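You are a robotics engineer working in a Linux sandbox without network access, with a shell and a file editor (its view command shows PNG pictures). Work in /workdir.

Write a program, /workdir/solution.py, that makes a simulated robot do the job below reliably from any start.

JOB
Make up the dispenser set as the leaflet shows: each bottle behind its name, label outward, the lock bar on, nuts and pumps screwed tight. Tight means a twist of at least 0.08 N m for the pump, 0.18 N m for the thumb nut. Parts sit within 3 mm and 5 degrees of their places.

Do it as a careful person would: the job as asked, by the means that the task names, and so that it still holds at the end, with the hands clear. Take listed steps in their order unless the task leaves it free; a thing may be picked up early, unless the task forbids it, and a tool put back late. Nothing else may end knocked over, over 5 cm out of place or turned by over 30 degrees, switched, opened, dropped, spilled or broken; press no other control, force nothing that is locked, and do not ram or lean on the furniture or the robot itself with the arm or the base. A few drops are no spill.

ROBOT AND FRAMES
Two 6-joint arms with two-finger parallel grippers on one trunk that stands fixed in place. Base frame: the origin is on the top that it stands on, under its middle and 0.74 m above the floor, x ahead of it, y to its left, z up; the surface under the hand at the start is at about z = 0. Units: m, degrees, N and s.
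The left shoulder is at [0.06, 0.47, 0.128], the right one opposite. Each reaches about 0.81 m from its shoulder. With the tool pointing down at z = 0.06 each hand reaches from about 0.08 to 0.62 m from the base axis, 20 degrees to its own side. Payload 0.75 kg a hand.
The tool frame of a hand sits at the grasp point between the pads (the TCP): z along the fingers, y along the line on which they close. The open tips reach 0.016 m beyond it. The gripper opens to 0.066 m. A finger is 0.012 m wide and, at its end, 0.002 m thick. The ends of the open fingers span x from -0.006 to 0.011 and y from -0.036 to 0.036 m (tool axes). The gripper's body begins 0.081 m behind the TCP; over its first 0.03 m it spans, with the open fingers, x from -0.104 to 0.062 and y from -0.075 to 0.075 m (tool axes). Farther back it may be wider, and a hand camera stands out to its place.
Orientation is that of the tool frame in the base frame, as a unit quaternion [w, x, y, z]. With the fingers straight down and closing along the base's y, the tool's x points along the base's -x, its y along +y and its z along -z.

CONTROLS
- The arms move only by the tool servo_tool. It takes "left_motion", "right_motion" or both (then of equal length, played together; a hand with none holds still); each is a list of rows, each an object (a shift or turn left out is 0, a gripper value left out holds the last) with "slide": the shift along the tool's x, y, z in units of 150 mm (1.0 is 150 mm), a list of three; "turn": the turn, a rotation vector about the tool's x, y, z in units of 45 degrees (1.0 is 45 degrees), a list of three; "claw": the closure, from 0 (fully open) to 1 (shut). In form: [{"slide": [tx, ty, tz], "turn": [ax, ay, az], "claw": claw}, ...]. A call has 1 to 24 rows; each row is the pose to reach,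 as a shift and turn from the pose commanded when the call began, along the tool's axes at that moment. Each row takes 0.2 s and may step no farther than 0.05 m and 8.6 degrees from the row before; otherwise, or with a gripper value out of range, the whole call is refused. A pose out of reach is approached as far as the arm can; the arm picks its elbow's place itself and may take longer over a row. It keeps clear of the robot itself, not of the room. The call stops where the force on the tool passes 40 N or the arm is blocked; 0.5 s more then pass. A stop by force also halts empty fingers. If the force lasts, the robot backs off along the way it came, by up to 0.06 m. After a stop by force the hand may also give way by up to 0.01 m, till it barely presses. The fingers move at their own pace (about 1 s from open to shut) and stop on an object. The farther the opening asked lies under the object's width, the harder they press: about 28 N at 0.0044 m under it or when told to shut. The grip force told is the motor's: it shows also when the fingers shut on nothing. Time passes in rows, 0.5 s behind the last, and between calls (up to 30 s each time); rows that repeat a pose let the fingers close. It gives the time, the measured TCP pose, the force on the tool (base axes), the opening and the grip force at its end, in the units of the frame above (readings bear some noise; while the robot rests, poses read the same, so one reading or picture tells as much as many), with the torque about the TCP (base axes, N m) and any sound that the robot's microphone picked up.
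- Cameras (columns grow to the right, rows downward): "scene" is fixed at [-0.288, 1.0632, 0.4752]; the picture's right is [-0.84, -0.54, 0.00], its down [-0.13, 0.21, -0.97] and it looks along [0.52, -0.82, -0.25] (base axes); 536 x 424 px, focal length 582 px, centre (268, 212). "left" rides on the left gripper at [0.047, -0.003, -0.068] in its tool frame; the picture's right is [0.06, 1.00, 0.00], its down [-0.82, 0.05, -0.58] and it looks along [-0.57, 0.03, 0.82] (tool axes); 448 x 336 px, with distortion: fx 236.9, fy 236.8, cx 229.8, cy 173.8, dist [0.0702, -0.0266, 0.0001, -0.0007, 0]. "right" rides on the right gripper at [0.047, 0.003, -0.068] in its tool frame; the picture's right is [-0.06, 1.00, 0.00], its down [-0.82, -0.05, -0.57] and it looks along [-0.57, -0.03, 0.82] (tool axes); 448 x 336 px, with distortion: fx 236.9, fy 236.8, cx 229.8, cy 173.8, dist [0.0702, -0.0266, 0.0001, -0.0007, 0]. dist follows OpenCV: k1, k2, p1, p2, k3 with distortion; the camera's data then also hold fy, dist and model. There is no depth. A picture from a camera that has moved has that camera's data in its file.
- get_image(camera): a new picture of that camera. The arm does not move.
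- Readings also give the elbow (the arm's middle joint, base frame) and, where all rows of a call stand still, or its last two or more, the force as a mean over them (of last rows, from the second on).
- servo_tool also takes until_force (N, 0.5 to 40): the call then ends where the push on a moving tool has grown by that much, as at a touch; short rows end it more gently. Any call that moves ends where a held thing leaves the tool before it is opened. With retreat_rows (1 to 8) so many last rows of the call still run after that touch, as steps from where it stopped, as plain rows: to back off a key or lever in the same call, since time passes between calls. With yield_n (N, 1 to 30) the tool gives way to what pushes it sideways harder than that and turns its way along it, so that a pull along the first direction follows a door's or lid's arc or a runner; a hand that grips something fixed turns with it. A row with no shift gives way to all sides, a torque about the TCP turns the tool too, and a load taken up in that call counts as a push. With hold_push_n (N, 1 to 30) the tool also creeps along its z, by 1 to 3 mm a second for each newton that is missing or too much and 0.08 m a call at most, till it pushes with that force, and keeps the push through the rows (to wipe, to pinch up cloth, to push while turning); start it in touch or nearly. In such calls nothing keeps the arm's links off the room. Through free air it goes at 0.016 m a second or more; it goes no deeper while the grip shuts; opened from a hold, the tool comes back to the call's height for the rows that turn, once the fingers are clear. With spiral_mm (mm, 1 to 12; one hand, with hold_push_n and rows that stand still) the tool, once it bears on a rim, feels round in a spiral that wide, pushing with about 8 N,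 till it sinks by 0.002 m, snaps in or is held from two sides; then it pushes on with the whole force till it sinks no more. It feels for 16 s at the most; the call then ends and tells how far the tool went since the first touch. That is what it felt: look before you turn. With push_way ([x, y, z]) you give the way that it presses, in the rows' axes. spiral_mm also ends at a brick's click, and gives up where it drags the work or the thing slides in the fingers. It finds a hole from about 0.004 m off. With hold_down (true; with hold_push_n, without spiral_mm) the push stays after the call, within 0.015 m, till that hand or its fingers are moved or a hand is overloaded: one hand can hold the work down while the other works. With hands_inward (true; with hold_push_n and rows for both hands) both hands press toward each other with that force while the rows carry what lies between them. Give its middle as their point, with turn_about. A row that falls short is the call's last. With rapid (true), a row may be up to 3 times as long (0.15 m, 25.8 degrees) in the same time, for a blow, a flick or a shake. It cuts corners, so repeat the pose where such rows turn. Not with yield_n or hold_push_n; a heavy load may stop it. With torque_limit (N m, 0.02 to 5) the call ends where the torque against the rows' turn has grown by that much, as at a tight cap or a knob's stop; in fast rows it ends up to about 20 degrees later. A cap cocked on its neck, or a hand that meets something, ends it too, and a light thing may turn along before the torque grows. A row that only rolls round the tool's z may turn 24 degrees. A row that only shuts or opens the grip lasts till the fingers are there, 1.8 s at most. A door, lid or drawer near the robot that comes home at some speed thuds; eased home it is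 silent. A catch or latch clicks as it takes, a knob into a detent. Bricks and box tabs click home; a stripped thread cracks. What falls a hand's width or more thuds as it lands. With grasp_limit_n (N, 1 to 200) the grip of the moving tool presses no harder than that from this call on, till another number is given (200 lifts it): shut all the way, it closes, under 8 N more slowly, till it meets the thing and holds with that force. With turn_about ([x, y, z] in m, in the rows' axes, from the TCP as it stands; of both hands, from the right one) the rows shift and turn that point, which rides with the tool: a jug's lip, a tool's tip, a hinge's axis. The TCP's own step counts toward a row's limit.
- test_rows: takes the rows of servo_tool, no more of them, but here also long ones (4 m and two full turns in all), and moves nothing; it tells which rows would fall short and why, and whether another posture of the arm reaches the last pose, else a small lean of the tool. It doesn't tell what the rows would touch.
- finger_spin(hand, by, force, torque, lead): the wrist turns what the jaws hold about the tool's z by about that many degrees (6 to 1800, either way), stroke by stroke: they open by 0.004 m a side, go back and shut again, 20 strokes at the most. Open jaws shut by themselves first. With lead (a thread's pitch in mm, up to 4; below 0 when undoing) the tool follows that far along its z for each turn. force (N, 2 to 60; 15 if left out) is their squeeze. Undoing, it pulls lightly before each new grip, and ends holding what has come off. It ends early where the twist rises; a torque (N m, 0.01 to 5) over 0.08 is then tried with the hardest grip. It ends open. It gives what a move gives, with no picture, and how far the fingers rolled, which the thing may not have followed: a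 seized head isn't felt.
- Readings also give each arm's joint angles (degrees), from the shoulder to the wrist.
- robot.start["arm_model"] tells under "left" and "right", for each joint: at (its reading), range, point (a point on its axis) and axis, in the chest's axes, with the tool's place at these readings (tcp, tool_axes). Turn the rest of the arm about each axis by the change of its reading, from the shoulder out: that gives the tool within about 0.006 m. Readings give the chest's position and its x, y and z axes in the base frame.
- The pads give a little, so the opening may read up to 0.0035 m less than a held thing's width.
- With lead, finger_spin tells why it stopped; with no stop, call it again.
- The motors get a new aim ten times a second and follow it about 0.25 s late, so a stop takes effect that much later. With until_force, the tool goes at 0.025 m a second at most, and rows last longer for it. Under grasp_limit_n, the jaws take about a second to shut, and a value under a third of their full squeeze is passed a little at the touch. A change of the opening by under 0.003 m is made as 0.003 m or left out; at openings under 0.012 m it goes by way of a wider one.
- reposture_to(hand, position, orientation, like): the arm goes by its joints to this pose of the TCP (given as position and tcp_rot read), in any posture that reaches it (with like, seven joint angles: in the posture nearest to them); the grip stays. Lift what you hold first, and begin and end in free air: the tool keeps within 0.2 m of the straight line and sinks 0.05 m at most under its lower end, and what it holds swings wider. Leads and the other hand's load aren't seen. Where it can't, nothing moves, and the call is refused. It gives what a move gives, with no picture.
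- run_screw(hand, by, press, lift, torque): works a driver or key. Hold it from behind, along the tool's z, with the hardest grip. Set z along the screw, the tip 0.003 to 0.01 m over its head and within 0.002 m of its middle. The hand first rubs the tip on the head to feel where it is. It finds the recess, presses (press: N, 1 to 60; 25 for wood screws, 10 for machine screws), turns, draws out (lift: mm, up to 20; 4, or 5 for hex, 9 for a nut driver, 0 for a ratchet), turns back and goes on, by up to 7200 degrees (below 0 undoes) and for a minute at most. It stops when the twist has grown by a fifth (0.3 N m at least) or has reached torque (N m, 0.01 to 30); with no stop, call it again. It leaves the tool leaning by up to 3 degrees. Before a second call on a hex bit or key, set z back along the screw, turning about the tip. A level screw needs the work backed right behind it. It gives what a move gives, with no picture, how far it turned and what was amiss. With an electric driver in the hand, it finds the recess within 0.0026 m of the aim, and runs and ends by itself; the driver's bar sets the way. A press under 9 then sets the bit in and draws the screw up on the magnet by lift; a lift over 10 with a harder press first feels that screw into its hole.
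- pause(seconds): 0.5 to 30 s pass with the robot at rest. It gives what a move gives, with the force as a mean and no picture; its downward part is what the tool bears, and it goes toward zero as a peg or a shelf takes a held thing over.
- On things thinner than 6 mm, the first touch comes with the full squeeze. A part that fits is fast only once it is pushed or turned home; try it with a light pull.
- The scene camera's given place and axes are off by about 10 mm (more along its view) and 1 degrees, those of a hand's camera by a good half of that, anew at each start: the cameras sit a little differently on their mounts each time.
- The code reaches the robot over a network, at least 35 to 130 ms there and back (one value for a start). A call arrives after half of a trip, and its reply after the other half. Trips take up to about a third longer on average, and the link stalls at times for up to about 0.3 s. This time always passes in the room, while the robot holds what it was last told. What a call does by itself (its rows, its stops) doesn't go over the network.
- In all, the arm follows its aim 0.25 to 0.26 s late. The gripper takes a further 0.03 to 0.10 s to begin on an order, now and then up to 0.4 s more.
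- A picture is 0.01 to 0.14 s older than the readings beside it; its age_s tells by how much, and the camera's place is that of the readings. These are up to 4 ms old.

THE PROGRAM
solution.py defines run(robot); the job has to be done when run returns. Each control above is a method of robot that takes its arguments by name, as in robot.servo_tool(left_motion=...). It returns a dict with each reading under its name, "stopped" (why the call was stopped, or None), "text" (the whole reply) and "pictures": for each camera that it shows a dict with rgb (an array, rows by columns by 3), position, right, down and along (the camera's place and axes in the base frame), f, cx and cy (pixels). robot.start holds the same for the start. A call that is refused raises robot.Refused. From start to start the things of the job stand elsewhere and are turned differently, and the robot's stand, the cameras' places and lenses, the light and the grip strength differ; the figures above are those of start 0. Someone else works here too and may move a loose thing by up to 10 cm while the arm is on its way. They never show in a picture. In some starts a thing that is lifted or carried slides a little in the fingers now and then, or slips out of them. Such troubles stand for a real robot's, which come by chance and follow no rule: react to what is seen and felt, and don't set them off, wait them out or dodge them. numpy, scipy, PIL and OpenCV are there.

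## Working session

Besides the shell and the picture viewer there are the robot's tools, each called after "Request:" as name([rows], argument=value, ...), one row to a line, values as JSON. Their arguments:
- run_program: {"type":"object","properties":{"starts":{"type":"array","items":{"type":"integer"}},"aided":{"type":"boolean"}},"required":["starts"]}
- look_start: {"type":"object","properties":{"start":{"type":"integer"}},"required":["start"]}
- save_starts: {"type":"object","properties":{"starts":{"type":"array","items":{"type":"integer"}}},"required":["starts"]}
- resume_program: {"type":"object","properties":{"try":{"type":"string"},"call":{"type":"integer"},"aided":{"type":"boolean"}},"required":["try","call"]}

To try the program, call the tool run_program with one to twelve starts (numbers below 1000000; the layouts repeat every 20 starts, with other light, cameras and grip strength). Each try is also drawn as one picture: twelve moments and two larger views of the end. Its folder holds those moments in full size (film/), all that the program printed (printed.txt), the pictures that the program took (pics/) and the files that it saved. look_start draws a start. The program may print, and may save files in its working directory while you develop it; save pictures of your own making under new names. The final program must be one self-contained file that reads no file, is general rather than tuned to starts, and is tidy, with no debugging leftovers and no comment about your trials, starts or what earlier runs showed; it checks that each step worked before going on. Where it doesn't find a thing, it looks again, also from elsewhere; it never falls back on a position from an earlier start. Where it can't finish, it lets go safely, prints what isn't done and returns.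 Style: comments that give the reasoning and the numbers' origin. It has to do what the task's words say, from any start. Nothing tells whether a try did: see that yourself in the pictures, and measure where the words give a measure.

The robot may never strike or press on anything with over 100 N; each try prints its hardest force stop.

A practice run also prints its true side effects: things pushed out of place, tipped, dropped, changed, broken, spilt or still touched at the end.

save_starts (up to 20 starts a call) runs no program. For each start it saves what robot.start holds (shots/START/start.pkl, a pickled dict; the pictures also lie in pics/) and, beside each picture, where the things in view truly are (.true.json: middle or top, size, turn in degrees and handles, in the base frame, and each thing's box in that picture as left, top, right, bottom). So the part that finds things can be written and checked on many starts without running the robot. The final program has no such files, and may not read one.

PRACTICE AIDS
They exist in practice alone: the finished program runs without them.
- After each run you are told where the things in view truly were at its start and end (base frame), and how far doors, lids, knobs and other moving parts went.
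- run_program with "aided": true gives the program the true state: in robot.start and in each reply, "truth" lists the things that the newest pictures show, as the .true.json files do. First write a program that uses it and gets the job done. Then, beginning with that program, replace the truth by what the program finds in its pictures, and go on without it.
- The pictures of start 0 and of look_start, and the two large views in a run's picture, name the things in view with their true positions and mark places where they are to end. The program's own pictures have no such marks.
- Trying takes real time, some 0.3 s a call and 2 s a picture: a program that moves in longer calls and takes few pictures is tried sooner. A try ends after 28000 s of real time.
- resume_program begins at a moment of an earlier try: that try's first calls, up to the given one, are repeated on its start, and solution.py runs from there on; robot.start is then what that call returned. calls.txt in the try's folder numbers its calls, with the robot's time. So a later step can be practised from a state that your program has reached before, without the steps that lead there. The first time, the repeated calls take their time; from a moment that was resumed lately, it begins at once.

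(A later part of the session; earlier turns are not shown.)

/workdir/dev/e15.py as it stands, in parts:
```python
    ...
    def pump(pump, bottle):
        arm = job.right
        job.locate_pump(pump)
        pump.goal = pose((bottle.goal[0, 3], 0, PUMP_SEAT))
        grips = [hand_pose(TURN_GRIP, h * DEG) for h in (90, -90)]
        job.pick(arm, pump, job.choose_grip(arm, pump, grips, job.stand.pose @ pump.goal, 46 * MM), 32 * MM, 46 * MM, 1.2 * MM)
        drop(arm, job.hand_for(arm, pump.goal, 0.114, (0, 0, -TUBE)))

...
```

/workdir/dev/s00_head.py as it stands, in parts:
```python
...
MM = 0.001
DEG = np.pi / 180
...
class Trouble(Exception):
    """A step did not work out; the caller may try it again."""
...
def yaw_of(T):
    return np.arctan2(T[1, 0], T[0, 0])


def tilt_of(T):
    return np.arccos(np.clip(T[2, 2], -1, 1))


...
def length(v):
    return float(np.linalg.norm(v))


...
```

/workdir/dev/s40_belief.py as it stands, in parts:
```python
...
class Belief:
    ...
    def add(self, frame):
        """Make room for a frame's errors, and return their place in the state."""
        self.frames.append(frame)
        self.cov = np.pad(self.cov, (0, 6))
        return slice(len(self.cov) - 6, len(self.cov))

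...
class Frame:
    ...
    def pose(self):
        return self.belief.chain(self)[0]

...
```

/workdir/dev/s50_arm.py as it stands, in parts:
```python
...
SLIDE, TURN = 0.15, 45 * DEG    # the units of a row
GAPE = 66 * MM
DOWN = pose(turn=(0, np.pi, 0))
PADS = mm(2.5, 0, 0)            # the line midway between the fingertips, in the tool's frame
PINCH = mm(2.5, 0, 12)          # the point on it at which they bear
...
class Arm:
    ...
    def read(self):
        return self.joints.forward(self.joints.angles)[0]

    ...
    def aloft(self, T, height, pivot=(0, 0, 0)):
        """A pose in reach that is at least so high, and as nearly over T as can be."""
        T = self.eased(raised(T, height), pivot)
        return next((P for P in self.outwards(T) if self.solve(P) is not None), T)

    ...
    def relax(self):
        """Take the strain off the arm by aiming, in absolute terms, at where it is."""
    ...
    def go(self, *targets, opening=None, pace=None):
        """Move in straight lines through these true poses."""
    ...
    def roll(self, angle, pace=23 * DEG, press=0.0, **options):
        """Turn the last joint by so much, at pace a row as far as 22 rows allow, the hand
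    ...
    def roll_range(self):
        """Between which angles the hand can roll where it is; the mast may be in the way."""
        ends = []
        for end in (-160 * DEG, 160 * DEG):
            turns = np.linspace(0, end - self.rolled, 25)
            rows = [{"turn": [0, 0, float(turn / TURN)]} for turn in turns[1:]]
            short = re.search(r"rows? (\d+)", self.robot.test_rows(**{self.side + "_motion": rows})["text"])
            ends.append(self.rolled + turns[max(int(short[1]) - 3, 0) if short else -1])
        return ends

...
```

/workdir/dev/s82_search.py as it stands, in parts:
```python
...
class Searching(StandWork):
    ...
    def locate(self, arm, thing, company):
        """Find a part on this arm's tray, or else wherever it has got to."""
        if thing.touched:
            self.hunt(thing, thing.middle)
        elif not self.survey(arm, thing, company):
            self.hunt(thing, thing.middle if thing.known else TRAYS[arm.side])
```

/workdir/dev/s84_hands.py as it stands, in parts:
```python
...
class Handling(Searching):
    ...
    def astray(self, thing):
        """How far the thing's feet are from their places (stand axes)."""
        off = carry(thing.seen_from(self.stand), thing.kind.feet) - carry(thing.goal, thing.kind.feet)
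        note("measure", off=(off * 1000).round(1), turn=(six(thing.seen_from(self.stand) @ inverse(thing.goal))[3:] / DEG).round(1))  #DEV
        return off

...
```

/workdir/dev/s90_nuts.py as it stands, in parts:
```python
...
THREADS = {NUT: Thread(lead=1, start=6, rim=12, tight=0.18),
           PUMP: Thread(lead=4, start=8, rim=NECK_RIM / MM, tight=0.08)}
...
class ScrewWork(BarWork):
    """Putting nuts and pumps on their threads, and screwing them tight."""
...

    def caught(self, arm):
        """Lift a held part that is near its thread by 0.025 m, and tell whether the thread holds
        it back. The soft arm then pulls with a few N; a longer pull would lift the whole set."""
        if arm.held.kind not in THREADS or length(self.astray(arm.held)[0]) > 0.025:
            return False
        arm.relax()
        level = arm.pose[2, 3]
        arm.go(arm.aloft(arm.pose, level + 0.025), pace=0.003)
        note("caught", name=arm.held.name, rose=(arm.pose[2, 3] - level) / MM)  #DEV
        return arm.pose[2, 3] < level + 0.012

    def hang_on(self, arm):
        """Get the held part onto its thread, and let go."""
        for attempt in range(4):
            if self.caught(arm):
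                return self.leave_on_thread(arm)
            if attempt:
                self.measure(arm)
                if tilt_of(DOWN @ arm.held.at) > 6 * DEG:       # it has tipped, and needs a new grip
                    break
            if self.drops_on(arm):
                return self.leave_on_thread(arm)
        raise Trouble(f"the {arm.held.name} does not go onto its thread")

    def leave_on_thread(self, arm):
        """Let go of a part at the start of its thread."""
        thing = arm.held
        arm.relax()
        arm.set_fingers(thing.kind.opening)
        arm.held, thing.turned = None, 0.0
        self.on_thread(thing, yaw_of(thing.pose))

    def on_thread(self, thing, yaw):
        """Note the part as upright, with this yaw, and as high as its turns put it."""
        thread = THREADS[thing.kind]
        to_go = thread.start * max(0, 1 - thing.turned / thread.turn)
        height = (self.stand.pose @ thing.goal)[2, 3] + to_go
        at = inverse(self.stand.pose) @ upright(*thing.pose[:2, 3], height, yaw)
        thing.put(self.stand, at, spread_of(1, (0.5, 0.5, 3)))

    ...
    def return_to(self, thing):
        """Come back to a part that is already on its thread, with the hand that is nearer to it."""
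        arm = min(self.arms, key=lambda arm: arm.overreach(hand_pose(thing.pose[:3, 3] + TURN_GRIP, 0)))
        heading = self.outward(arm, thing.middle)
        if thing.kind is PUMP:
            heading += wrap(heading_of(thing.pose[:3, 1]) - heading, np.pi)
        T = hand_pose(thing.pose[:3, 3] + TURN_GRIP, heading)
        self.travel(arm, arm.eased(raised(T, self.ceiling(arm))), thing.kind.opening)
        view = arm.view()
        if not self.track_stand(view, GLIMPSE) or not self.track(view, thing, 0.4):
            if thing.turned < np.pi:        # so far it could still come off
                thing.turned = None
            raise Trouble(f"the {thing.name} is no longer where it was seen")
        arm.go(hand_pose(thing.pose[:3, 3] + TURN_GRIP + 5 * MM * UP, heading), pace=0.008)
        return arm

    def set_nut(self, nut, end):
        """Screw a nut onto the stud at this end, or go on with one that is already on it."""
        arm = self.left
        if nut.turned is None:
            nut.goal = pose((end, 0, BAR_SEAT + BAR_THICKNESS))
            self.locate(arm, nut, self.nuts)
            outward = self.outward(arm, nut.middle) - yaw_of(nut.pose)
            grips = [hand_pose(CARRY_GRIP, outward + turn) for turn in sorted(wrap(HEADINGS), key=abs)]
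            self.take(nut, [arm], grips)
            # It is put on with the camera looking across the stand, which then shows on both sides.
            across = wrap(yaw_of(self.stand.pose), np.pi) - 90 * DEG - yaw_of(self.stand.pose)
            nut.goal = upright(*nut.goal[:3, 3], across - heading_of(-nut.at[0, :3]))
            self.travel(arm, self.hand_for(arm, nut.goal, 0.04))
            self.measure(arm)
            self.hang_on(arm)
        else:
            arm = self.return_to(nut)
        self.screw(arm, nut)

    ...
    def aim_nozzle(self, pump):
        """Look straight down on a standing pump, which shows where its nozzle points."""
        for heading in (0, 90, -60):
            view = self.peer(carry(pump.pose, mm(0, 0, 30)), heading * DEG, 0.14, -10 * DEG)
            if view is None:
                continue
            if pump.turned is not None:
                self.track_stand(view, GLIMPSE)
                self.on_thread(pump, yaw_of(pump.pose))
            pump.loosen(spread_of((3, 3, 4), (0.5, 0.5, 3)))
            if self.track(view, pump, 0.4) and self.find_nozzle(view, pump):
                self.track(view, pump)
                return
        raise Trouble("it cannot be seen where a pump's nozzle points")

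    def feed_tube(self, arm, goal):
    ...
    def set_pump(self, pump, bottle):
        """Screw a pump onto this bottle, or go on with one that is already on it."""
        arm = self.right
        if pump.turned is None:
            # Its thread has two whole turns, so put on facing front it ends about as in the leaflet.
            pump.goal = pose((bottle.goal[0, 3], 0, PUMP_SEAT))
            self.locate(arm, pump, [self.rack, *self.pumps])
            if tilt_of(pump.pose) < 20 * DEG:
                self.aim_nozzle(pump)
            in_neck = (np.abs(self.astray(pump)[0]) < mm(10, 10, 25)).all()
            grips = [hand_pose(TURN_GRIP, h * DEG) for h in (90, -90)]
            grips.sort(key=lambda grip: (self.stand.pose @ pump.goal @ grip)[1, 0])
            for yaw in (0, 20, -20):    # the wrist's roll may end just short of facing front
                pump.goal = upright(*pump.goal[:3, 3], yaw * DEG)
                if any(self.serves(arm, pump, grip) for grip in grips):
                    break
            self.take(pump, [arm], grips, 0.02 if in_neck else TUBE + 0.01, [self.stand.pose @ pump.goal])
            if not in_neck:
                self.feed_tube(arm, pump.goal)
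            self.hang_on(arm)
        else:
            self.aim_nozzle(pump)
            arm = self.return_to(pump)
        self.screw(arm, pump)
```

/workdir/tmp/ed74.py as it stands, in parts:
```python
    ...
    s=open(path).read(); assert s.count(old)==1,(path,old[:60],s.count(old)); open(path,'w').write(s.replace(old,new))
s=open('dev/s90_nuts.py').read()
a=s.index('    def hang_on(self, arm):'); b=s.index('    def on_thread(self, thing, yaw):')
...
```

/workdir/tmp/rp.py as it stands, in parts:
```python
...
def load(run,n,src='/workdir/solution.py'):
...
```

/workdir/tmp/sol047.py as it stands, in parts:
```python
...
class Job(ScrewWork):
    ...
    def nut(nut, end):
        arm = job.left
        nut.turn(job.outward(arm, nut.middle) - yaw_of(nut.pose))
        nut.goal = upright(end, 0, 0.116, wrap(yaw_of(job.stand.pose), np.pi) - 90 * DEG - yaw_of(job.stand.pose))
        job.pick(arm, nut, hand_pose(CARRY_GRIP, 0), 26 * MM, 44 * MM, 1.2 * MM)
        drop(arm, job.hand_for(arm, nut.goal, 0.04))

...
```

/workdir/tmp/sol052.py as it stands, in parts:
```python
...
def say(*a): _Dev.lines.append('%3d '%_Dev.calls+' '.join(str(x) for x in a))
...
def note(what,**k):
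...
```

```bash
cd /workdir; awk '/PROVOKE 0/{p=1} p' runs/074_start241/dev.txt | cut -c1-260 | head -50
```

```text
304 PROVOKE 0
305 CALL reposture_to {'hand': 'left', 'position': [0.10203338443818807, -0.01992181339755164, 0.1642433432848257], 'orientation': [0.013663520525362433, 0.6411371417535449, 0.7670846561174524, -0.018374003921786997], 'like': [84.93869415988908, 25.52712702574
306 measure {'off': [[2.2, 0.8, 5.8]], 'turn': [2.1, -2.5, -60.0]}
307 CALL reposture_to {'hand': 'left', 'position': [0.10088087242570981, -0.018919139422022446, 0.1644293382178986], 'orientation': [0.01947477324190689, 0.9376546674404688, 0.34682798141924825, -0.011610733780857403], 'like': [84.93972297363791, 25.3406756155
308 CALL servo_tool {} t 517.3 stopped in row 10 (left hand): the held thing left the tool; the commanded pose is now the measured one
308 l go [98.4 -22.7 173.4] hd -140 lean 2 off [-0.2 1.2 -1.3] [0.3 -0.0 0.1] F [-0.2 -1.9 1.4] lag [-0.2 -1.7 -0.5 0.1 0.0 0.0] mv [0.0 -0.3 -4.1 -0.1 4.6 0.1] stopped in row 10 (left hand): the held thing left the tool; the commanded pose is now the measured
308 TROUBLE {'text': 'the left arm was stopped: stopped in row 10 (left hand): the held thing left the tool; the commanded pose '}
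309 CALL reposture_to {'hand': 'left', 'position': [0.10051805106205189, -0.016725253424409725, 0.18721764825976525], 'orientation': [0.01656736167458374, 0.9376450576009703, 0.34704449886886213, -0.010362639069124206], 'like': [84.98083619717733, 25.139495286
311 l go [98.1 -20.5 211.2] hd -140 lean 2 off [-0.1 1.5 3.9] [-0.5 -0.0 -0.1] F [-0.2 10.1 -4.1] lag [-0.2 -0.5 -1.2 0.1 0.3 0.2] mv [0.0 0.0 -8.3 -0.0 7.8 -0.0] 
312 l go [177.2 117.7 286.8] hd -72 lean 15 off [-1.3 0.6 0.7] [-0.0 0.1 0.0] F [1.4 -5.4 3.0] lag [-0.3 -1.3 0.0 -0.2 -0.2 0.3] mv [-13.8 -32.8 32.2 -0.4 -11.6 55.0] 
313 pushed {'steady': 0.5898, 'pushed': 0.7214}
313    l OK  stand r0.72 m0.73 n565 c0.00 s3 [216.0 -1.1 2.0] yaw 8.2 tilt 0.3
314 l go [330.0 320.0 240.0] hd -0 lean 0 off [-4.4 1.2 -2.1] [-0.0 0.1 -0.3] F [-2.9 1.0 -2.2] lag [-0.3 -0.3 -1.0 0.0 0.4 0.6] mv [-43.1 -3.6 11.8 0.7 6.9 28.0] 
315 r go [92.4 -105.1 211.1] hd 85 lean 12 off [-0.9 -3.9 -11.4] [-2.2 0.1 0.2] F [1.0 -5.2 -1.5] lag [-0.0 -0.6 -0.7 0.2 -0.5 -0.4] mv [55.1 3.2 3.6 0.1 -18.4 -29.4] 
316    examine thumb nut [96.0 -12.3 117.9] yaw 0.1 tilt 2.7 r0.77/v1.0
317 r go [77.4 -20.0 220.6] hd 20 lean 12 off [0.9 -0.6 -9.4] [-1.7 0.3 0.3] F [0.5 -7.1 -2.1] lag [0.4 -0.7 -0.7 -0.5 -0.3 1.0] mv [7.7 22.0 -30.4 -11.2 16.6 72.0] 
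318    examine thumb nut [97.1 -17.9 121.5] yaw 8.0 tilt 4.1 r0.75/v1.0 r0.74/v1.0
319 r go [110.3 -32.1 224.2] hd 130 lean 12 off [-1.4 1.9 -13.3] [-1.7 0.1 0.4] F [1.5 7.4 1.9] lag [-0.4 -2.0 0.0 0.3 0.0 -0.2] mv [-13.3 -4.3 6.1 20.6 -5.7 -123.3] 
320    examine thumb nut [94.7 -17.1 120.1] yaw 7.9 tilt 2.7 r0.76/v1.0 r0.75/v1.0 r0.71/v1.0
320 hunted {'name': 'thumb nut', 'at': '[94.7 -17.1 120.1] yaw 7.9 tilt 2.7'}
320 salvage {'side': 'left', 'lean': -15.0, 'hand': '[98.7 -19.4 144.2] yaw 142.5 tilt 12.7', 'to': '[332.2 274.7 6.1] yaw 45.0 tilt 0.0', 'then': '[337.8 274.7 30.0] yaw 180.0 tilt 15.0', 'room': 0.0083, 'ways': 124}
321 r go [330.0 -320.0 240.0] hd -0 lean 0 off [-4.4 -0.0 -6.7] [-0.8 1.1 0.6] F [-3.9 -2.6 -2.4] lag [-0.6 -0.6 -0.8 0.1 0.0 0.4] mv [-49.8 -21.7 21.3 -9.8 7.4 80.8] 
322 l go [113.9 -28.4 222.3] hd -38 lean 12 off [0.2 0.9 -8.4] [1.2 0.1 0.3] F [-1.7 11.8 -4.1] lag [0.1 0.1 -2.3 0.3 0.8 0.3] mv [50.8 51.5 -69.4 10.8 24.9 18.3] 
323    l OK  thumb nut r0.81 m0.88 n59 c0.00 s6 [96.4 -20.2 113.7] yaw 8.2 tilt 1.3
324 l go [106.1 -26.1 168.8] hd -37 lean 14 off [3.2 0.3 -14.0] [1.6 0.1 0.3] F [2.7 -13.6 3.5] lag [0.4 -2.0 -0.2 0.1 0.1 -0.3] mv [0.4 -1.6 15.3 -0.4 -10.1 -1.2] 
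325    l OK  thumb nut r0.59 m0.63 n97 c0.00 s8 [95.9 -17.5 121.4] yaw 6.9 tilt 1.0
326 l go [99.9 -21.5 144.4] hd -38 lean 15 off [3.6 0.8 -10.7] [1.2 0.3 0.4] F [2.4 -12.8 2.3] lag [0.5 -1.7 -0.0 -0.1 0.0 -0.3] mv [0.8 -0.6 5.0 -0.7 -2.9 -1.1] 
327 l go [99.9 -21.5 144.4] hd -38 lean 15 off [2.2 2.0 -9.7] [1.6 0.0 0.3] F [0.2 3.2 -3.1] lag [0.3 -1.6 -0.7 0.2 -0.2 0.1] mv [0.2 -0.1 -0.1 -0.3 0.4 0.2] 
328 l go [99.9 -21.5 144.4] hd -38 lean 15 off [1.9 -1.6 -5.5] [-0.1 0.1 0.1] F [1.3 -8.0 -0.8] lag [0.4 -1.7 -0.9 0.2 0.4 -0.2] mv [-0.0 -0.5 -0.0 0.3 -1.0 -0.4] 
329 l go [99.9 -21.5 144.4] hd -38 lean 15 off [0.4 0.7 -3.3] [0.7 -0.0 0.0] F [-0.2 1.7 -2.3] lag [0.3 -1.9 -0.6 0.1 -0.0 0.4] mv [0.2 0.0 -0.4 -0.2 1.1 0.3] 
330 l go [99.9 -21.5 144.4] hd -38 lean 15 off [0.0 0.1 -2.9] [0.5 0.2 -0.1] F [2.1 -10.5 0.7] lag [0.3 -2.3 0.4 0.2 -0.4 -0.2] mv [-0.0 0.0 -0.1 0.2 -0.0 -0.1] 
331 l go [99.9 -21.5 144.4] hd -38 lean 15 off [-0.1 -0.0 -1.6] [0.2 0.2 -0.0] F [1.8 -12.6 1.0] lag [0.3 -2.2 0.2 -0.1 -0.3 0.4] mv [-0.0 -0.3 0.3 0.0 -0.4 0.0] 
332 gripped {'opening': 0.0253, 'squeeze': 19.6}
333 CALL servo_tool {} t 559.5 stopped in row 4 (left hand): the held thing left the tool; the commanded pose is now the measured one
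333 l go [99.2 -22.1 172.8] hd -38 lean 15 off [-0.1 1.0 -1.9] [-0.0 -0.3 0.0] F [2.2 -7.9 1.7] lag [0.2 -1.7 -0.1 0.0 -0.2 0.1] mv [0.2 0.5 -6.3 0.0 5.7 1.2] stopped in row 4 (left hand): the held thing left the tool; the commanded pose is now the measured on
333 TROUBLE {'text': 'the left arm was stopped: stopped in row 4 (left hand): the held thing left the tool; the commanded pose i'}
334 CALL reposture_to {'hand': 'left', 'position': [0.10091161694690232, -0.015481201846460312, 0.18628025049642413], 'orientation': [-0.12118283250576496, 0.3221025066713632, 0.9375103866063025, 0.05137091888612954], 'like': [81.28512424981844, 37.76767405762
336 l go [110.4 -31.6 227.5] hd -39 lean 10 off [-5.8 1.4 3.9] [-0.2 -0.2 -0.5] F [-2.6 12.5 -4.4] lag [-0.5 -0.8 -0.5 0.2 -0.2 -0.0] mv [-0.5 0.2 -13.3 0.5 5.5 0.0] 
337 l go [176.5 119.9 286.8] hd -72 lean 15 off [-2.5 0.6 -1.2] [0.4 0.1 -0.2] F [1.6 -5.3 2.5] lag [-0.3 -1.4 0.1 0.0 -0.4 -0.5] mv [-9.1 -46.3 58.1 -10.4 -30.1 -45.9] 
338    l OK  stand r0.72 m0.73 n546 c0.00 s1 [216.4 0.2 0.6] yaw 8.0 tilt 0.2
339 l go [330.0 320.0 240.0] hd -0 lean 0 off [-5.1 -0.2 -0.3] [0.2 0.2 -0.2] F [-1.0 0.9 -0.2] lag [-0.5 -0.3 -0.4 0.2 -0.1 0.1] mv [-42.8 -3.1 10.8 0.4 7.2 28.6] 
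340 r go [92.5 -103.3 211.1] hd 85 lean 12 off [-3.3 -5.5 -12.4] [-2.0 0.3 0.6] F [-0.2 -4.8 -2.5] lag [-0.3 -0.1 -1.2 -0.1 -0.1 -0.1] mv [55.6 3.8 3.2 0.4 -18.3 -29.3] 
341    examine thumb nut [95.6 -13.4 120.0] yaw 8.1 tilt 3.3 r0.76/v1.0
342 r go [76.8 -19.5 222.6] hd 21 lean 12 off [-5.0 -2.4 -11.6] [-1.7 0.2 1.0] F [0.3 -7.8 -2.9] lag [-0.4 -0.2 -1.8 -0.4 0.4 0.7] mv [8.2 21.4 -29.7 -11.5 16.3 72.1] 
343    examine thumb nut [96.3 -16.5 121.7] yaw 0.0 tilt 3.4 r0.77/v1.0 r0.74/v1.0
344 r go [109.5 -30.8 224.3] hd 130 lean 12 off [-7.0 -1.4 -12.7] [-1.8 0.3 1.1] F [0.6 7.0 1.8] lag [-1.0 -1.3 -0.7 0.1 -0.1 -0.1] mv [-13.3 -4.3 5.9 20.6 -5.2 -123.5] 
345    examine thumb nut [94.3 -15.4 120.1] yaw 7.8 tilt 3.8 r0.74/v1.0 r0.77/v1.0 r0.74/v1.0
345 hunted {'name': 'thumb nut', 'at': '[94.3 -15.4 120.1] yaw 7.8 tilt 3.8'}
345 salvage {'side': 'right', 'lean': -25.0, 'hand': '[97.9 -20.0 143.4] yaw 127.7 tilt 21.2', 'to': '[220.0 180.0 0.0] yaw -60.0 tilt 0.0', 'then': '[216.4 173.7 22.8] yaw 60.0 tilt 25.0', 'room': 0.0082, 'ways': 106}
347 r go [115.8 -42.7 218.0] hd -52 lean 21 off [-6.7 -1.4 -12.4] [-1.7 0.4 1.1] F [0.9 6.7 1.3] lag [-0.9 -1.3 -0.6 0.1 -0.1 0.6] mv [-4.5 -6.0 10.8 8.0 -9.6 175.7] 
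```

```bash
cd /workdir; grep -n "turned" dev/s40_belief.py dev/s30_parts.py; sed -n '/^class Thing/,/def put/p' dev/s40_belief.py; python3 - <<'E'
import pickle
s=pickle.load(open('runs/074_start241/log.pkl','rb'))['replies'][0][2]
print(s['arm_model']['left']['range'])
E
grep -h " range " runs/07[34]_*/dev.txt | cut -c1-90 | sort -k4 | awk 'NR%4==0'
```

```text
dev/s40_belief.py:104:        self.turned = None      # how far it has been screwed on, once it is on its thread
class Thing(Frame):
    """A part of the set, and how far the work on it has got."""

    def __init__(self, belief, name, kind, colour):
        super().__init__(belief)
        self.name, self.kind, self.colour = name, kind, colour
        self.known = False      # whether it has a pose of its own
        self.placed = False     # whether it is done with, and counts as part of the stand
        self.goal = None        # its place on the stand
        self.home = None        # where it was first taken from
        self.touched = False    # whether a hand has been at it, so that it may lie in any way
        self.turned = None      # how far it has been screwed on, once it is on its thread

    @property
    def middle(self):
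        return carry(self.pose, self.kind.middle)

    @property
    def shape(self):
        """What shows of it: all, unless it stands in a holder."""
        held = self.parent is not None and not isinstance(self.parent, Thing)
        return self.kind.whole if held or tilt_of(self.pose) > 20 * DEG else self.kind.shape

    def turn(self, angle):
        """Take another side for its front; the thing itself stays as it is."""
        half = upright(0, 0, 0, angle)
        self.at = self.at @ half
        back = adjoint(inverse(half))
        self.belief.cov[self.span] = back @ self.belief.cov[self.span]
        self.belief.cov[:, self.span] = self.belief.cov[:, self.span] @ back.T
[[-175.0, 175.0], [-104.0, 70.0], [0.0, 0.0], [2.0, 178.0], [-175.0, 175.0], [-105.0, 126.0], [-175.0, 175.0]]
333 range {'low': -160.0, 'high': 125.0}
391 range {'low': -160.0, 'high': 125.0}
475 range {'low': -160.0, 'high': 125.0}
565 range {'low': -160.0, 'high': 125.0}
617 range {'low': -160.0, 'high': 125.0}
681 range {'low': -160.0, 'high': 125.0}
718 range {'low': -160.0, 'high': 125.0}
799 range {'low': -160.0, 'high': 125.0}
849 range {'low': -160.0, 'high': 125.0}
```

```bash
cd /workdir; cat > tmp/ed75.py <<'E'
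def sub(path, old, new):
    s=open(path).read(); assert s.count(old)==1,(path,old[:60],s.count(old)); open(path,'w').write(s.replace(old,new))
N='dev/s90_nuts.py'
s=open(N).read()
a=s.index('    def caught(self, arm):'); b=s.index('    def hang_on(self, arm):')
s=s[:a]+'''    def caught(self, arm):
        """Lift a held part off its thread if it is near it, and tell whether it is held back.
        A slight turn makes it catch, and a long pull would lift the whole set. So it is
        first turned back, and the soft arm is then asked for 0.025 m only."""
        if arm.held.kind not in THREADS or length(self.astray(arm.held)[0]) > 0.025:
            return False
        arm.relax()
        arm.roll(float(np.clip(-ROLL - arm.rolled, -30 * DEG, 0)), 6 * DEG)
        level = arm.pose[2, 3]
        arm.go(arm.aloft(arm.pose, level + 0.025), pace=0.003)
        note("caught", name=arm.held.name, rose=(arm.pose[2, 3] - level) / MM)  #DEV
        return arm.pose[2, 3] < level + 0.015       # friction and sag take up to 0.008 m

'''+s[b:]
open(N,'w').write(s)
sub(N,'''    def on_thread(self, thing, yaw):
''','''    def check_thread(self, thing):
        """A part that is found standing on its thread may be caught there. So it is to be
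        screwed on as it stands, unless just that has failed."""
        off, upright_now = self.astray(thing)[0], tilt_of(thing.pose) < 10 * DEG
        dropped = length(off[:2]) < 5 * MM and abs(off[2]) < THREADS[thing.kind].rim - 2 * MM
        if dropped and upright_now and not thing.spun:
            thing.turned = 0.0
            self.on_thread(thing, yaw_of(thing.pose))
            note("standing on thread", name=thing.name)  #DEV
        thing.spun = False

    def miss(self, thing):
        """Give up on a part that does not show. For half a turn it can still come off its thread."""
        if thing.turned is not None and thing.turned < np.pi:
            thing.turned = None
        raise Trouble(f"the {thing.name} does not show as it was seen")

    def on_thread(self, thing, yaw):
''')
sub(N,'''            thing.turned = None
        raise Trouble(f"the {thing.name} does not get tight")''','''            thing.turned, thing.spun = None, True
        raise Trouble(f"the {thing.name} does not get tight")''')
sub(N,'''            if thing.turned < np.pi:        # so far it could still come off
                thing.turned = None
            raise Trouble(f"the {thing.name} is no longer where it was seen")
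''','''            self.miss(thing)
''')
sub(N,'''        raise Trouble("it cannot be seen where a pump's nozzle points")
''','''        self.miss(pump)
''')
sub(N,'''            self.locate(arm, nut, self.nuts)
''','''            self.locate(arm, nut, self.nuts)
            self.check_thread(nut)
        if nut.turned is None:
''')
sub(N,'''            if tilt_of(pump.pose) < 20 * DEG:
                self.aim_nozzle(pump)
''','''            self.check_thread(pump)
        if tilt_of(pump.pose) < 20 * DEG:
            self.aim_nozzle(pump)
        if pump.turned is None:
''')
sub(N,'''        else:
            self.aim_nozzle(pump)
            arm = self.return_to(pump)''','''        else:
            arm = self.return_to(pump)''')
sub('dev/s40_belief.py','''once it is on its thread
''','''once it is on its thread
        self.spun = False       # whether it has just been turned without taking its thread
''')
sub('dev/s50_arm.py','''        for end in (-160 * DEG, 160 * DEG):''','''        for end in (-ROLL, ROLL):''')
sub('dev/s50_arm.py','''GAPE = 66 * MM
''','''GAPE = 66 * MM
ROLL = 160 * DEG                # how far the last joint is turned either way, of 175 degrees
''')
E
python3 tmp/ed75.py
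cat > dev/e29.py <<'E'

# provoke: caught and free parts, parts forgotten on their thread
_drops = ScrewWork.drops_on
_done = set()
def drops_on(self, arm):
    thing = arm.held
    ok = _drops(self, arm)
    if not ok or id(thing) in _done: return ok
    _done.add(id(thing))
    k = (self.nuts + self.pumps).index(thing)
    say('PROVOKE', k)
    arm.relax(); arm.roll((60 if k in (1, 3) else 18) * DEG, 6 * DEG, 1 * MM)
    if k in (1, 3):
        self.leave_on_thread(arm); thing.turned = None
        raise Trouble("PROVOKED forgotten")
    if k == 4: raise Trouble("PROVOKED caught")
    return False
ScrewWork.drops_on = drops_on
E
python3 build.py dev/e29.py
```

```text
2664 lines
```

Request:
run_program(starts=[253,257,241,246,250,255,243,247], aided=true)

```text
start 253: the program ran to its end; ended at 1536 s after 867 calls; force stops 0; side effects: none; picture: runs/075_start253/film.png
truly, at the start (base frame, m): dispenser stand middle [0.312, 0.069, 0.064], turned 39.0 degrees; shampoo bottle middle [0.367, 0.349, 0.068], turned -93.0 degrees; conditioner bottle middle [0.467, 0.344, 0.068], turned -93.0 degrees; body wash bottle middle [0.267, 0.353, 0.068], turned -93.0 degrees; lock bar middle [0.346, -0.184, 0.024], turned 8.0 degrees; pump middle [0.268, -0.286, 0.074], turned -82.0 degrees; pump middle [0.352, -0.274, 0.074], turned -82.0 degrees; thumb nut middle [0.313, 0.266, 0.016], turned -3.0 degrees; thumb nut middle [0.413, 0.262, 0.016], turned -3.0 degrees; blue pump tray middle [0.352, -0.229, 0.047], turned -82.0 degrees; blue bottle tray middle [0.365, 0.314, 0.007], turned -93.0 degrees; dispenser leaflet middle [0.697, -0.014, 0.133], turned -104.0 degrees
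truly, at the end (base frame, m): dispenser stand middle [0.222, 0.004, 0.064], turned 10.0 degrees; shampoo bottle middle [0.157, -0.007, 0.074], turned 8.0 degrees; conditioner bottle middle [0.222, 0.004, 0.074], turned 8.0 degrees; body wash bottle middle [0.287, 0.016, 0.074], turned 8.0 degrees; lock bar middle [0.221, 0.004, 0.112], turned 10.0 degrees; pump middle [0.288, 0.009, 0.1], turned 8.0 degrees; pump middle [0.221, -0.002, 0.1], turned -6.0 degrees; pump middle [0.156, -0.013, 0.1], turned -2.0 degrees; thumb nut middle [0.102, -0.017, 0.125], turned -89.0 degrees; thumb nut middle [0.342, 0.025, 0.125], turned -87.0 degrees; blue pump tray middle [0.352, -0.229, 0.047], turned -82.0 degrees; blue bottle tray middle [0.365, 0.314, 0.007], turned -93.0 degrees
The dispenser set is made up.

start 257: the program ran to its end; ended at 1616 s after 1002 calls; force stops 0; side effects: none; picture: runs/075_start257/film.png
truly, at the start (base frame, m): dispenser stand middle [0.315, 0.015, 0.064], turned 75.0 degrees; shampoo bottle middle [0.38, 0.346, 0.068], turned -94.0 degrees; conditioner bottle middle [0.48, 0.34, 0.068], turned -94.0 degrees; body wash bottle middle [0.28, 0.352, 0.068], turned -94.0 degrees; lock bar middle [0.388, -0.198, 0.024], turned 0.0 degrees; pump middle [0.296, -0.288, 0.074], turned -90.0 degrees; pump middle [0.381, -0.288, 0.074], turned -90.0 degrees; pump middle [0.466, -0.289, 0.074], turned -90.0 degrees; thumb nut middle [0.325, 0.264, 0.016], turned -4.0 degrees; thumb nut middle [0.424, 0.258, 0.016], turned -4.0 degrees; blue pump tray middle [0.388, -0.243, 0.047], turned -90.0 degrees; blue bottle tray middle [0.378, 0.311, 0.007], turned -94.0 degrees; dispenser leaflet middle [0.677, 0.099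, 0.133], turned -89.0 degrees
truly, at the end (base frame, m): dispenser stand middle [0.227, 0.003, 0.064], turned 11.0 degrees; shampoo bottle middle [0.162, -0.009, 0.074], turned 9.0 degrees; conditioner bottle middle [0.227, 0.003, 0.074], turned 9.0 degrees; body wash bottle middle [0.292, 0.015, 0.074], turned 9.0 degrees; lock bar middle [0.227, 0.003, 0.112], turned 11.0 degrees; pump middle [0.293, 0.008, 0.1], turned 9.0 degrees; pump middle [0.16, -0.016, 0.1], turned -14.0 degrees; pump middle [0.226, -0.004, 0.1], turned -5.0 degrees; thumb nut middle [0.107, -0.02, 0.125], turned -59.0 degrees; thumb nut middle [0.347, 0.025, 0.125], turned -141.0 degrees; blue pump tray middle [0.388, -0.243, 0.047], turned -90.0 degrees; blue bottle tray middle [0.378, 0.311, 0.007], turned -94.0 degrees; spindle middle [0.295, 0.64, 0.056], turned 0.0 degrees; divider middle [0.185, 0.643, 0.044], turned -90.0 degrees; spindle middle [0.295, 0.69, 0.056], turned 0.0 degrees; dispenser leaflet middle [0.677, 0.099, 0.133], turned -89.0 degrees
The dispenser set is made up.

start 241: the program ran to its end; ended at 1810 s after 1109 calls; force stops 0; side effects: none; picture: runs/075_start241/film.png
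truly, at the start (base frame, m): dispenser stand middle [0.319, 0.011, 0.064], turned -6.0 degrees; shampoo bottle middle [0.38, 0.36, 0.068], turned -92.0 degrees; conditioner bottle middle [0.48, 0.356, 0.068], turned -92.0 degrees; body wash bottle middle [0.28, 0.364, 0.068], turned -92.0 degrees; lock bar middle [0.377, -0.172, 0.024], turned -8.0 degrees; pump middle [0.274, -0.249, 0.074], turned -98.0 degrees; pump middle [0.358, -0.26, 0.074], turned -98.0 degrees; thumb nut middle [0.327, 0.277, 0.016], turned -2.0 degrees; thumb nut middle [0.427, 0.273, 0.016], turned -2.0 degrees; blue pump tray middle [0.371, -0.216, 0.047], turned -98.0 degrees; blue bottle tray middle [0.379, 0.325, 0.007], turned -92.0 degrees; dispenser leaflet middle [0.684, 0.057, 0.133], turned -91.0 degrees
truly, at the end (base frame, m): dispenser stand middle [0.222, 0.005, 0.064], turned 14.0 degrees; shampoo bottle middle [0.158, -0.01, 0.074], turned 12.0 degrees; conditioner bottle middle [0.222, 0.005, 0.074], turned 13.0 degrees; body wash bottle middle [0.286, 0.021, 0.074], turned 12.0 degrees; lock bar middle [0.222, 0.006, 0.112], turned 14.0 degrees; pump middle [0.288, 0.015, 0.1], turned 16.0 degrees; pump middle [0.218, 0.0, 0.1], turned -44.0 degrees; pump middle [0.16, -0.017, 0.1], turned 13.0 degrees; thumb nut middle [0.104, -0.024, 0.125], turned -69.0 degrees; thumb nut middle [0.341, 0.035, 0.125], turned -80.0 degrees; blue pump tray middle [0.371, -0.216, 0.047], turned -98.0 degrees; blue bottle tray middle [0.379, 0.325, 0.007], turned -92.0 degrees; spindle middle [0.295, 0.64, 0.056], turned 0.0 degrees; divider middle [0.185, 0.643, 0.044], turned -90.0 degrees; spindle middle [0.295, 0.69, 0.056], turned 0.0 degrees; divider middle [0.185, 0.691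, 0.044], turned -90.0 degrees
The dispenser set is made up.

start 246: the program ran to its end; ended at 1702 s after 941 calls; force stops 0; side effects: none; picture: runs/075_start246/film.png
truly, at the start (base frame, m): dispenser stand middle [0.381, 0.096, 0.064], turned 20.0 degrees; shampoo bottle middle [0.381, 0.37, 0.068], turned -102.0 degrees; conditioner bottle middle [0.479, 0.349, 0.068], turned -102.0 degrees; body wash bottle middle [0.283, 0.391, 0.068], turned -102.0 degrees; lock bar middle [0.375, -0.207, 0.024], turned -2.0 degrees; pump middle [0.28, -0.293, 0.074], turned -92.0 degrees; pump middle [0.365, -0.297, 0.074], turned -92.0 degrees; pump middle [0.45, -0.3, 0.074], turned -92.0 degrees; thumb nut middle [0.315, 0.297, 0.016], turned -12.0 degrees; thumb nut middle [0.412, 0.276, 0.016], turned -12.0 degrees; blue bottle tray middle [0.374, 0.336, 0.007], turned -102.0 degrees; blue pump tray middle [0.373, -0.252, 0.047], turned -92.0 degrees; dispenser leaflet middle [0.674, 0.136, 0.133], turned -92.0 degrees
truly, at the end (base frame, m): dispenser stand middle [0.225, 0.006, 0.064], turned 12.0 degrees; shampoo bottle middle [0.161, -0.007, 0.074], turned 10.0 degrees; conditioner bottle middle [0.225, 0.006, 0.074], turned 10.0 degrees; body wash bottle middle [0.29, 0.02, 0.074], turned 10.0 degrees; lock bar middle [0.225, 0.007, 0.112], turned 12.0 degrees; pump middle [0.289, 0.014, 0.1], turned -7.0 degrees; pump middle [0.162, -0.014, 0.1], turned 13.0 degrees; pump middle [0.225, 0.0, 0.1], turned 2.0 degrees; thumb nut middle [0.106, -0.019, 0.125], turned -86.0 degrees; thumb nut middle [0.344, 0.032, 0.125], turned -83.0 degrees; blue pump tray middle [0.373, -0.252, 0.047], turned -92.0 degrees; blue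 bottle tray middle [0.374, 0.336, 0.007], turned -102.0 degrees; dispenser leaflet middle [0.674, 0.136, 0.133], turned -92.0 degrees
The dispenser set is made up.

start 250: the program ran to its end; ended at 1560 s after 893 calls; force stops 0; side effects: none; picture: runs/075_start250/film.png
truly, at the start (base frame, m): dispenser stand middle [0.338, -0.039, 0.064], turned -170.0 degrees; shampoo bottle middle [0.362, 0.378, 0.068], turned -90.0 degrees; conditioner bottle middle [0.462, 0.378, 0.068], turned -90.0 degrees; body wash bottle middle [0.262, 0.377, 0.068], turned -90.0 degrees; lock bar middle [0.358, -0.202, 0.024], turned 3.0 degrees; pump middle [0.271, -0.296, 0.074], turned -87.0 degrees; pump middle [0.356, -0.292, 0.074], turned -87.0 degrees; pump middle [0.44, -0.273, 0.074], turned -15.0 degrees; thumb nut middle [0.312, 0.292, 0.016], turned 0.0 degrees; thumb nut middle [0.412, 0.293, 0.016], turned 0.0 degrees; blue pump tray middle [0.36, -0.247, 0.047], turned -87.0 degrees; blue bottle tray middle [0.362, 0.343, 0.007], turned -90.0 degrees; dispenser leaflet middle [0.632, 0.118, 0.133], turned -90.0 degrees
truly, at the end (base frame, m): dispenser stand middle [0.225, -0.001, 0.064], turned -170.0 degrees; shampoo bottle middle [0.291, 0.01, 0.074], turned -172.0 degrees; conditioner bottle middle [0.226, -0.001, 0.074], turned -172.0 degrees; body wash bottle middle [0.16, -0.012, 0.074], turned -172.0 degrees; lock bar middle [0.225, -0.001, 0.112], turned 10.0 degrees; pump middle [0.227, 0.005, 0.1], turned 164.0 degrees; pump middle [0.162, -0.006, 0.1], turned 164.0 degrees; pump middle [0.29, 0.016, 0.1], turned -173.0 degrees; thumb nut middle [0.346, 0.019, 0.125], turned -168.0 degrees; thumb nut middle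 [0.105, -0.021, 0.125], turned -102.0 degrees; blue pump tray middle [0.36, -0.247, 0.047], turned -87.0 degrees; blue bottle tray middle [0.362, 0.343, 0.007], turned -90.0 degrees; dispenser leaflet middle [0.632, 0.118, 0.133], turned -90.0 degrees
The dispenser set is made up.

start 255: the program ran to its end; ended at 1535 s after 883 calls; force stops 0; side effects: none; picture: runs/075_start255/film.png
truly, at the start (base frame, m): dispenser stand middle [0.349, 0.014, 0.064], turned -178.0 degrees; shampoo bottle middle [0.377, 0.351, 0.068], turned -97.0 degrees; conditioner bottle middle [0.476, 0.338, 0.068], turned -97.0 degrees; body wash bottle middle [0.278, 0.364, 0.068], turned -97.0 degrees; lock bar middle [0.359, -0.166, 0.024], turned -2.0 degrees; pump middle [0.264, -0.252, 0.074], turned -92.0 degrees; pump middle [0.349, -0.255, 0.074], turned -92.0 degrees; pump middle [0.434, -0.259, 0.074], turned -92.0 degrees; thumb nut middle [0.316, 0.273, 0.016], turned -7.0 degrees; thumb nut middle [0.415, 0.26, 0.016], turned -7.0 degrees; blue pump tray middle [0.357, -0.211, 0.047], turned -92.0 degrees; blue bottle tray middle [0.372, 0.317, 0.007], turned -97.0 degrees; dispenser leaflet middle [0.685, 0.061, 0.133], turned -86.0 degrees
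truly, at the end (base frame, m): dispenser stand middle [0.223, 0.004, 0.064], turned -165.0 degrees; shampoo bottle middle [0.287, 0.021, 0.074], turned -167.0 degrees; conditioner bottle middle [0.222, 0.004, 0.074], turned -166.0 degrees; body wash bottle middle [0.159, -0.013, 0.074], turned -167.0 degrees; lock bar middle [0.223, 0.003, 0.112], turned 15.0 degrees; pump middle [0.222, 0.011, 0.1], turned -180.0 degrees; pump middle [0.16, -0.006, 0.1], turned 174.0 degrees; pump middle [0.29, 0.027, 0.1], turned 156.0 degrees; thumb nut middle [0.341, 0.035, 0.125], turned -74.0 degrees; thumb nut middle [0.105, -0.027, 0.125], turned -73.0 degrees; blue pump tray middle [0.357, -0.211, 0.047], turned -92.0 degrees; blue bottle tray middle [0.372, 0.317, 0.007], turned -97.0 degrees
The dispenser set is made up.

start 243: the program ran to its end; ended at 1654 s after 937 calls; force stops 0; side effects: none; picture: runs/075_start243/film.png
truly, at the start (base frame, m): dispenser stand middle [0.352, 0.051, 0.064], turned -176.0 degrees; shampoo bottle middle [0.349, 0.391, 0.068], turned -72.0 degrees; conditioner bottle middle [0.444, 0.422, 0.068], turned -72.0 degrees; body wash bottle middle [0.254, 0.36, 0.068], turned -72.0 degrees; lock bar middle [0.386, -0.247, 0.024], turned -1.0 degrees; pump middle [0.292, -0.335, 0.074], turned -91.0 degrees; pump middle [0.377, -0.337, 0.074], turned -91.0 degrees; pump middle [0.454, -0.315, 0.074], turned -114.0 degrees; thumb nut middle [0.328, 0.295, 0.016], turned 18.0 degrees; thumb nut middle [0.423, 0.326, 0.016], turned 18.0 degrees; blue bottle tray middle [0.36, 0.358, 0.007], turned -72.0 degrees; blue pump tray middle [0.385, -0.292, 0.047], turned -91.0 degrees; dispenser leaflet middle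 [0.685, 0.013, 0.133], turned -99.0 degrees
truly, at the end (base frame, m): dispenser stand middle [0.211, 0.012, 0.064], turned -163.0 degrees; shampoo bottle middle [0.274, 0.031, 0.074], turned -165.0 degrees; conditioner bottle middle [0.211, 0.012, 0.074], turned -165.0 degrees; body wash bottle middle [0.148, -0.007, 0.074], turned -165.0 degrees; lock bar middle [0.21, 0.012, 0.112], turned 17.0 degrees; pump middle [0.21, 0.018, 0.1], turned -171.0 degrees; pump middle [0.147, -0.001, 0.1], turned -176.0 degrees; pump middle [0.272, 0.038, 0.1], turned -165.0 degrees; thumb nut middle [0.327, 0.048, 0.125], turned -67.0 degrees; thumb nut middle [0.094, -0.024, 0.125], turned -68.0 degrees; blue pump tray middle [0.385, -0.292, 0.047], turned -91.0 degrees; blue bottle tray middle [0.36, 0.358, 0.007], turned -72.0 degrees; spindle middle [0.295, 0.64, 0.056], turned 0.0 degrees
The dispenser set is made up.

start 247: the program ran to its end; ended at 1004 s after 615 calls; force stops 9, the hardest at 46 N; side effects: none; picture: runs/075_start247/film.png
truly, at the start (base frame, m): dispenser stand middle [0.379, -0.006, 0.064], turned 142.0 degrees; shampoo bottle middle [0.355, 0.347, 0.068], turned -86.0 degrees; conditioner bottle middle [0.455, 0.354, 0.068], turned -86.0 degrees; body wash bottle middle [0.255, 0.339, 0.068], turned -86.0 degrees; lock bar middle [0.382, -0.245, 0.024], turned -6.0 degrees; pump middle [0.281, -0.325, 0.074], turned -96.0 degrees; pump middle [0.366, -0.334, 0.074], turned -96.0 degrees; pump middle [0.45, -0.343, 0.074], turned -96.0 degrees; thumb nut middle [0.311, 0.258, 0.016], turned 4.0 degrees; thumb nut middle [0.411, 0.265, 0.016], turned 4.0 degrees; blue pump tray middle [0.377, -0.29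, 0.047], turned -96.0 degrees; blue bottle tray middle [0.358, 0.312, 0.007], turned -86.0 degrees; dispenser leaflet middle [0.679, 0.115, 0.133], turned -92.0 degrees
truly, at the end (base frame, m): dispenser stand middle [0.351, 0.14, 0.071], turned 113.0 degrees; shampoo bottle middle [0.377, 0.079, 0.077], turned 112.0 degrees; conditioner bottle middle [0.351, 0.14, 0.08], turned 113.0 degrees; body wash bottle middle [0.326, 0.2, 0.083], turned 113.0 degrees; lock bar middle [0.351, 0.138, 0.119], turned -67.0 degrees; pump middle [0.281, -0.325, 0.074], turned -96.0 degrees; pump middle [0.366, -0.334, 0.074], turned -96.0 degrees; pump middle [0.45, -0.343, 0.074], turned -96.0 degrees; thumb nut middle [0.055, -0.066, 0.01], turned -16.0 degrees; thumb nut middle [0.399, 0.025, 0.126], turned -173.0 degrees; blue pump tray middle [0.377, -0.29, 0.047], turned -96.0 degrees; blue bottle tray middle [0.358, 0.31, 0.019], turned -86.0 degrees; spindle middle [0.295, 0.64, 0.056], turned 0.0 degrees; divider middle [0.185, 0.643, 0.044], turned -90.0 degrees; spindle middle [0.295, 0.69, 0.056], turned 0.0 degrees; dispenser leaflet middle [0.679, 0.115, 0.133], turned -92.0 degrees
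Gave up, as the right arm was stopped: stopped in row 3 (right hand): the force on the tool passed its limit at 40 N (t. Not done: the second thumb nut, the pump of the shampoo bottle, the pump of the conditioner bottle, the pump of the body wash bottle.
```

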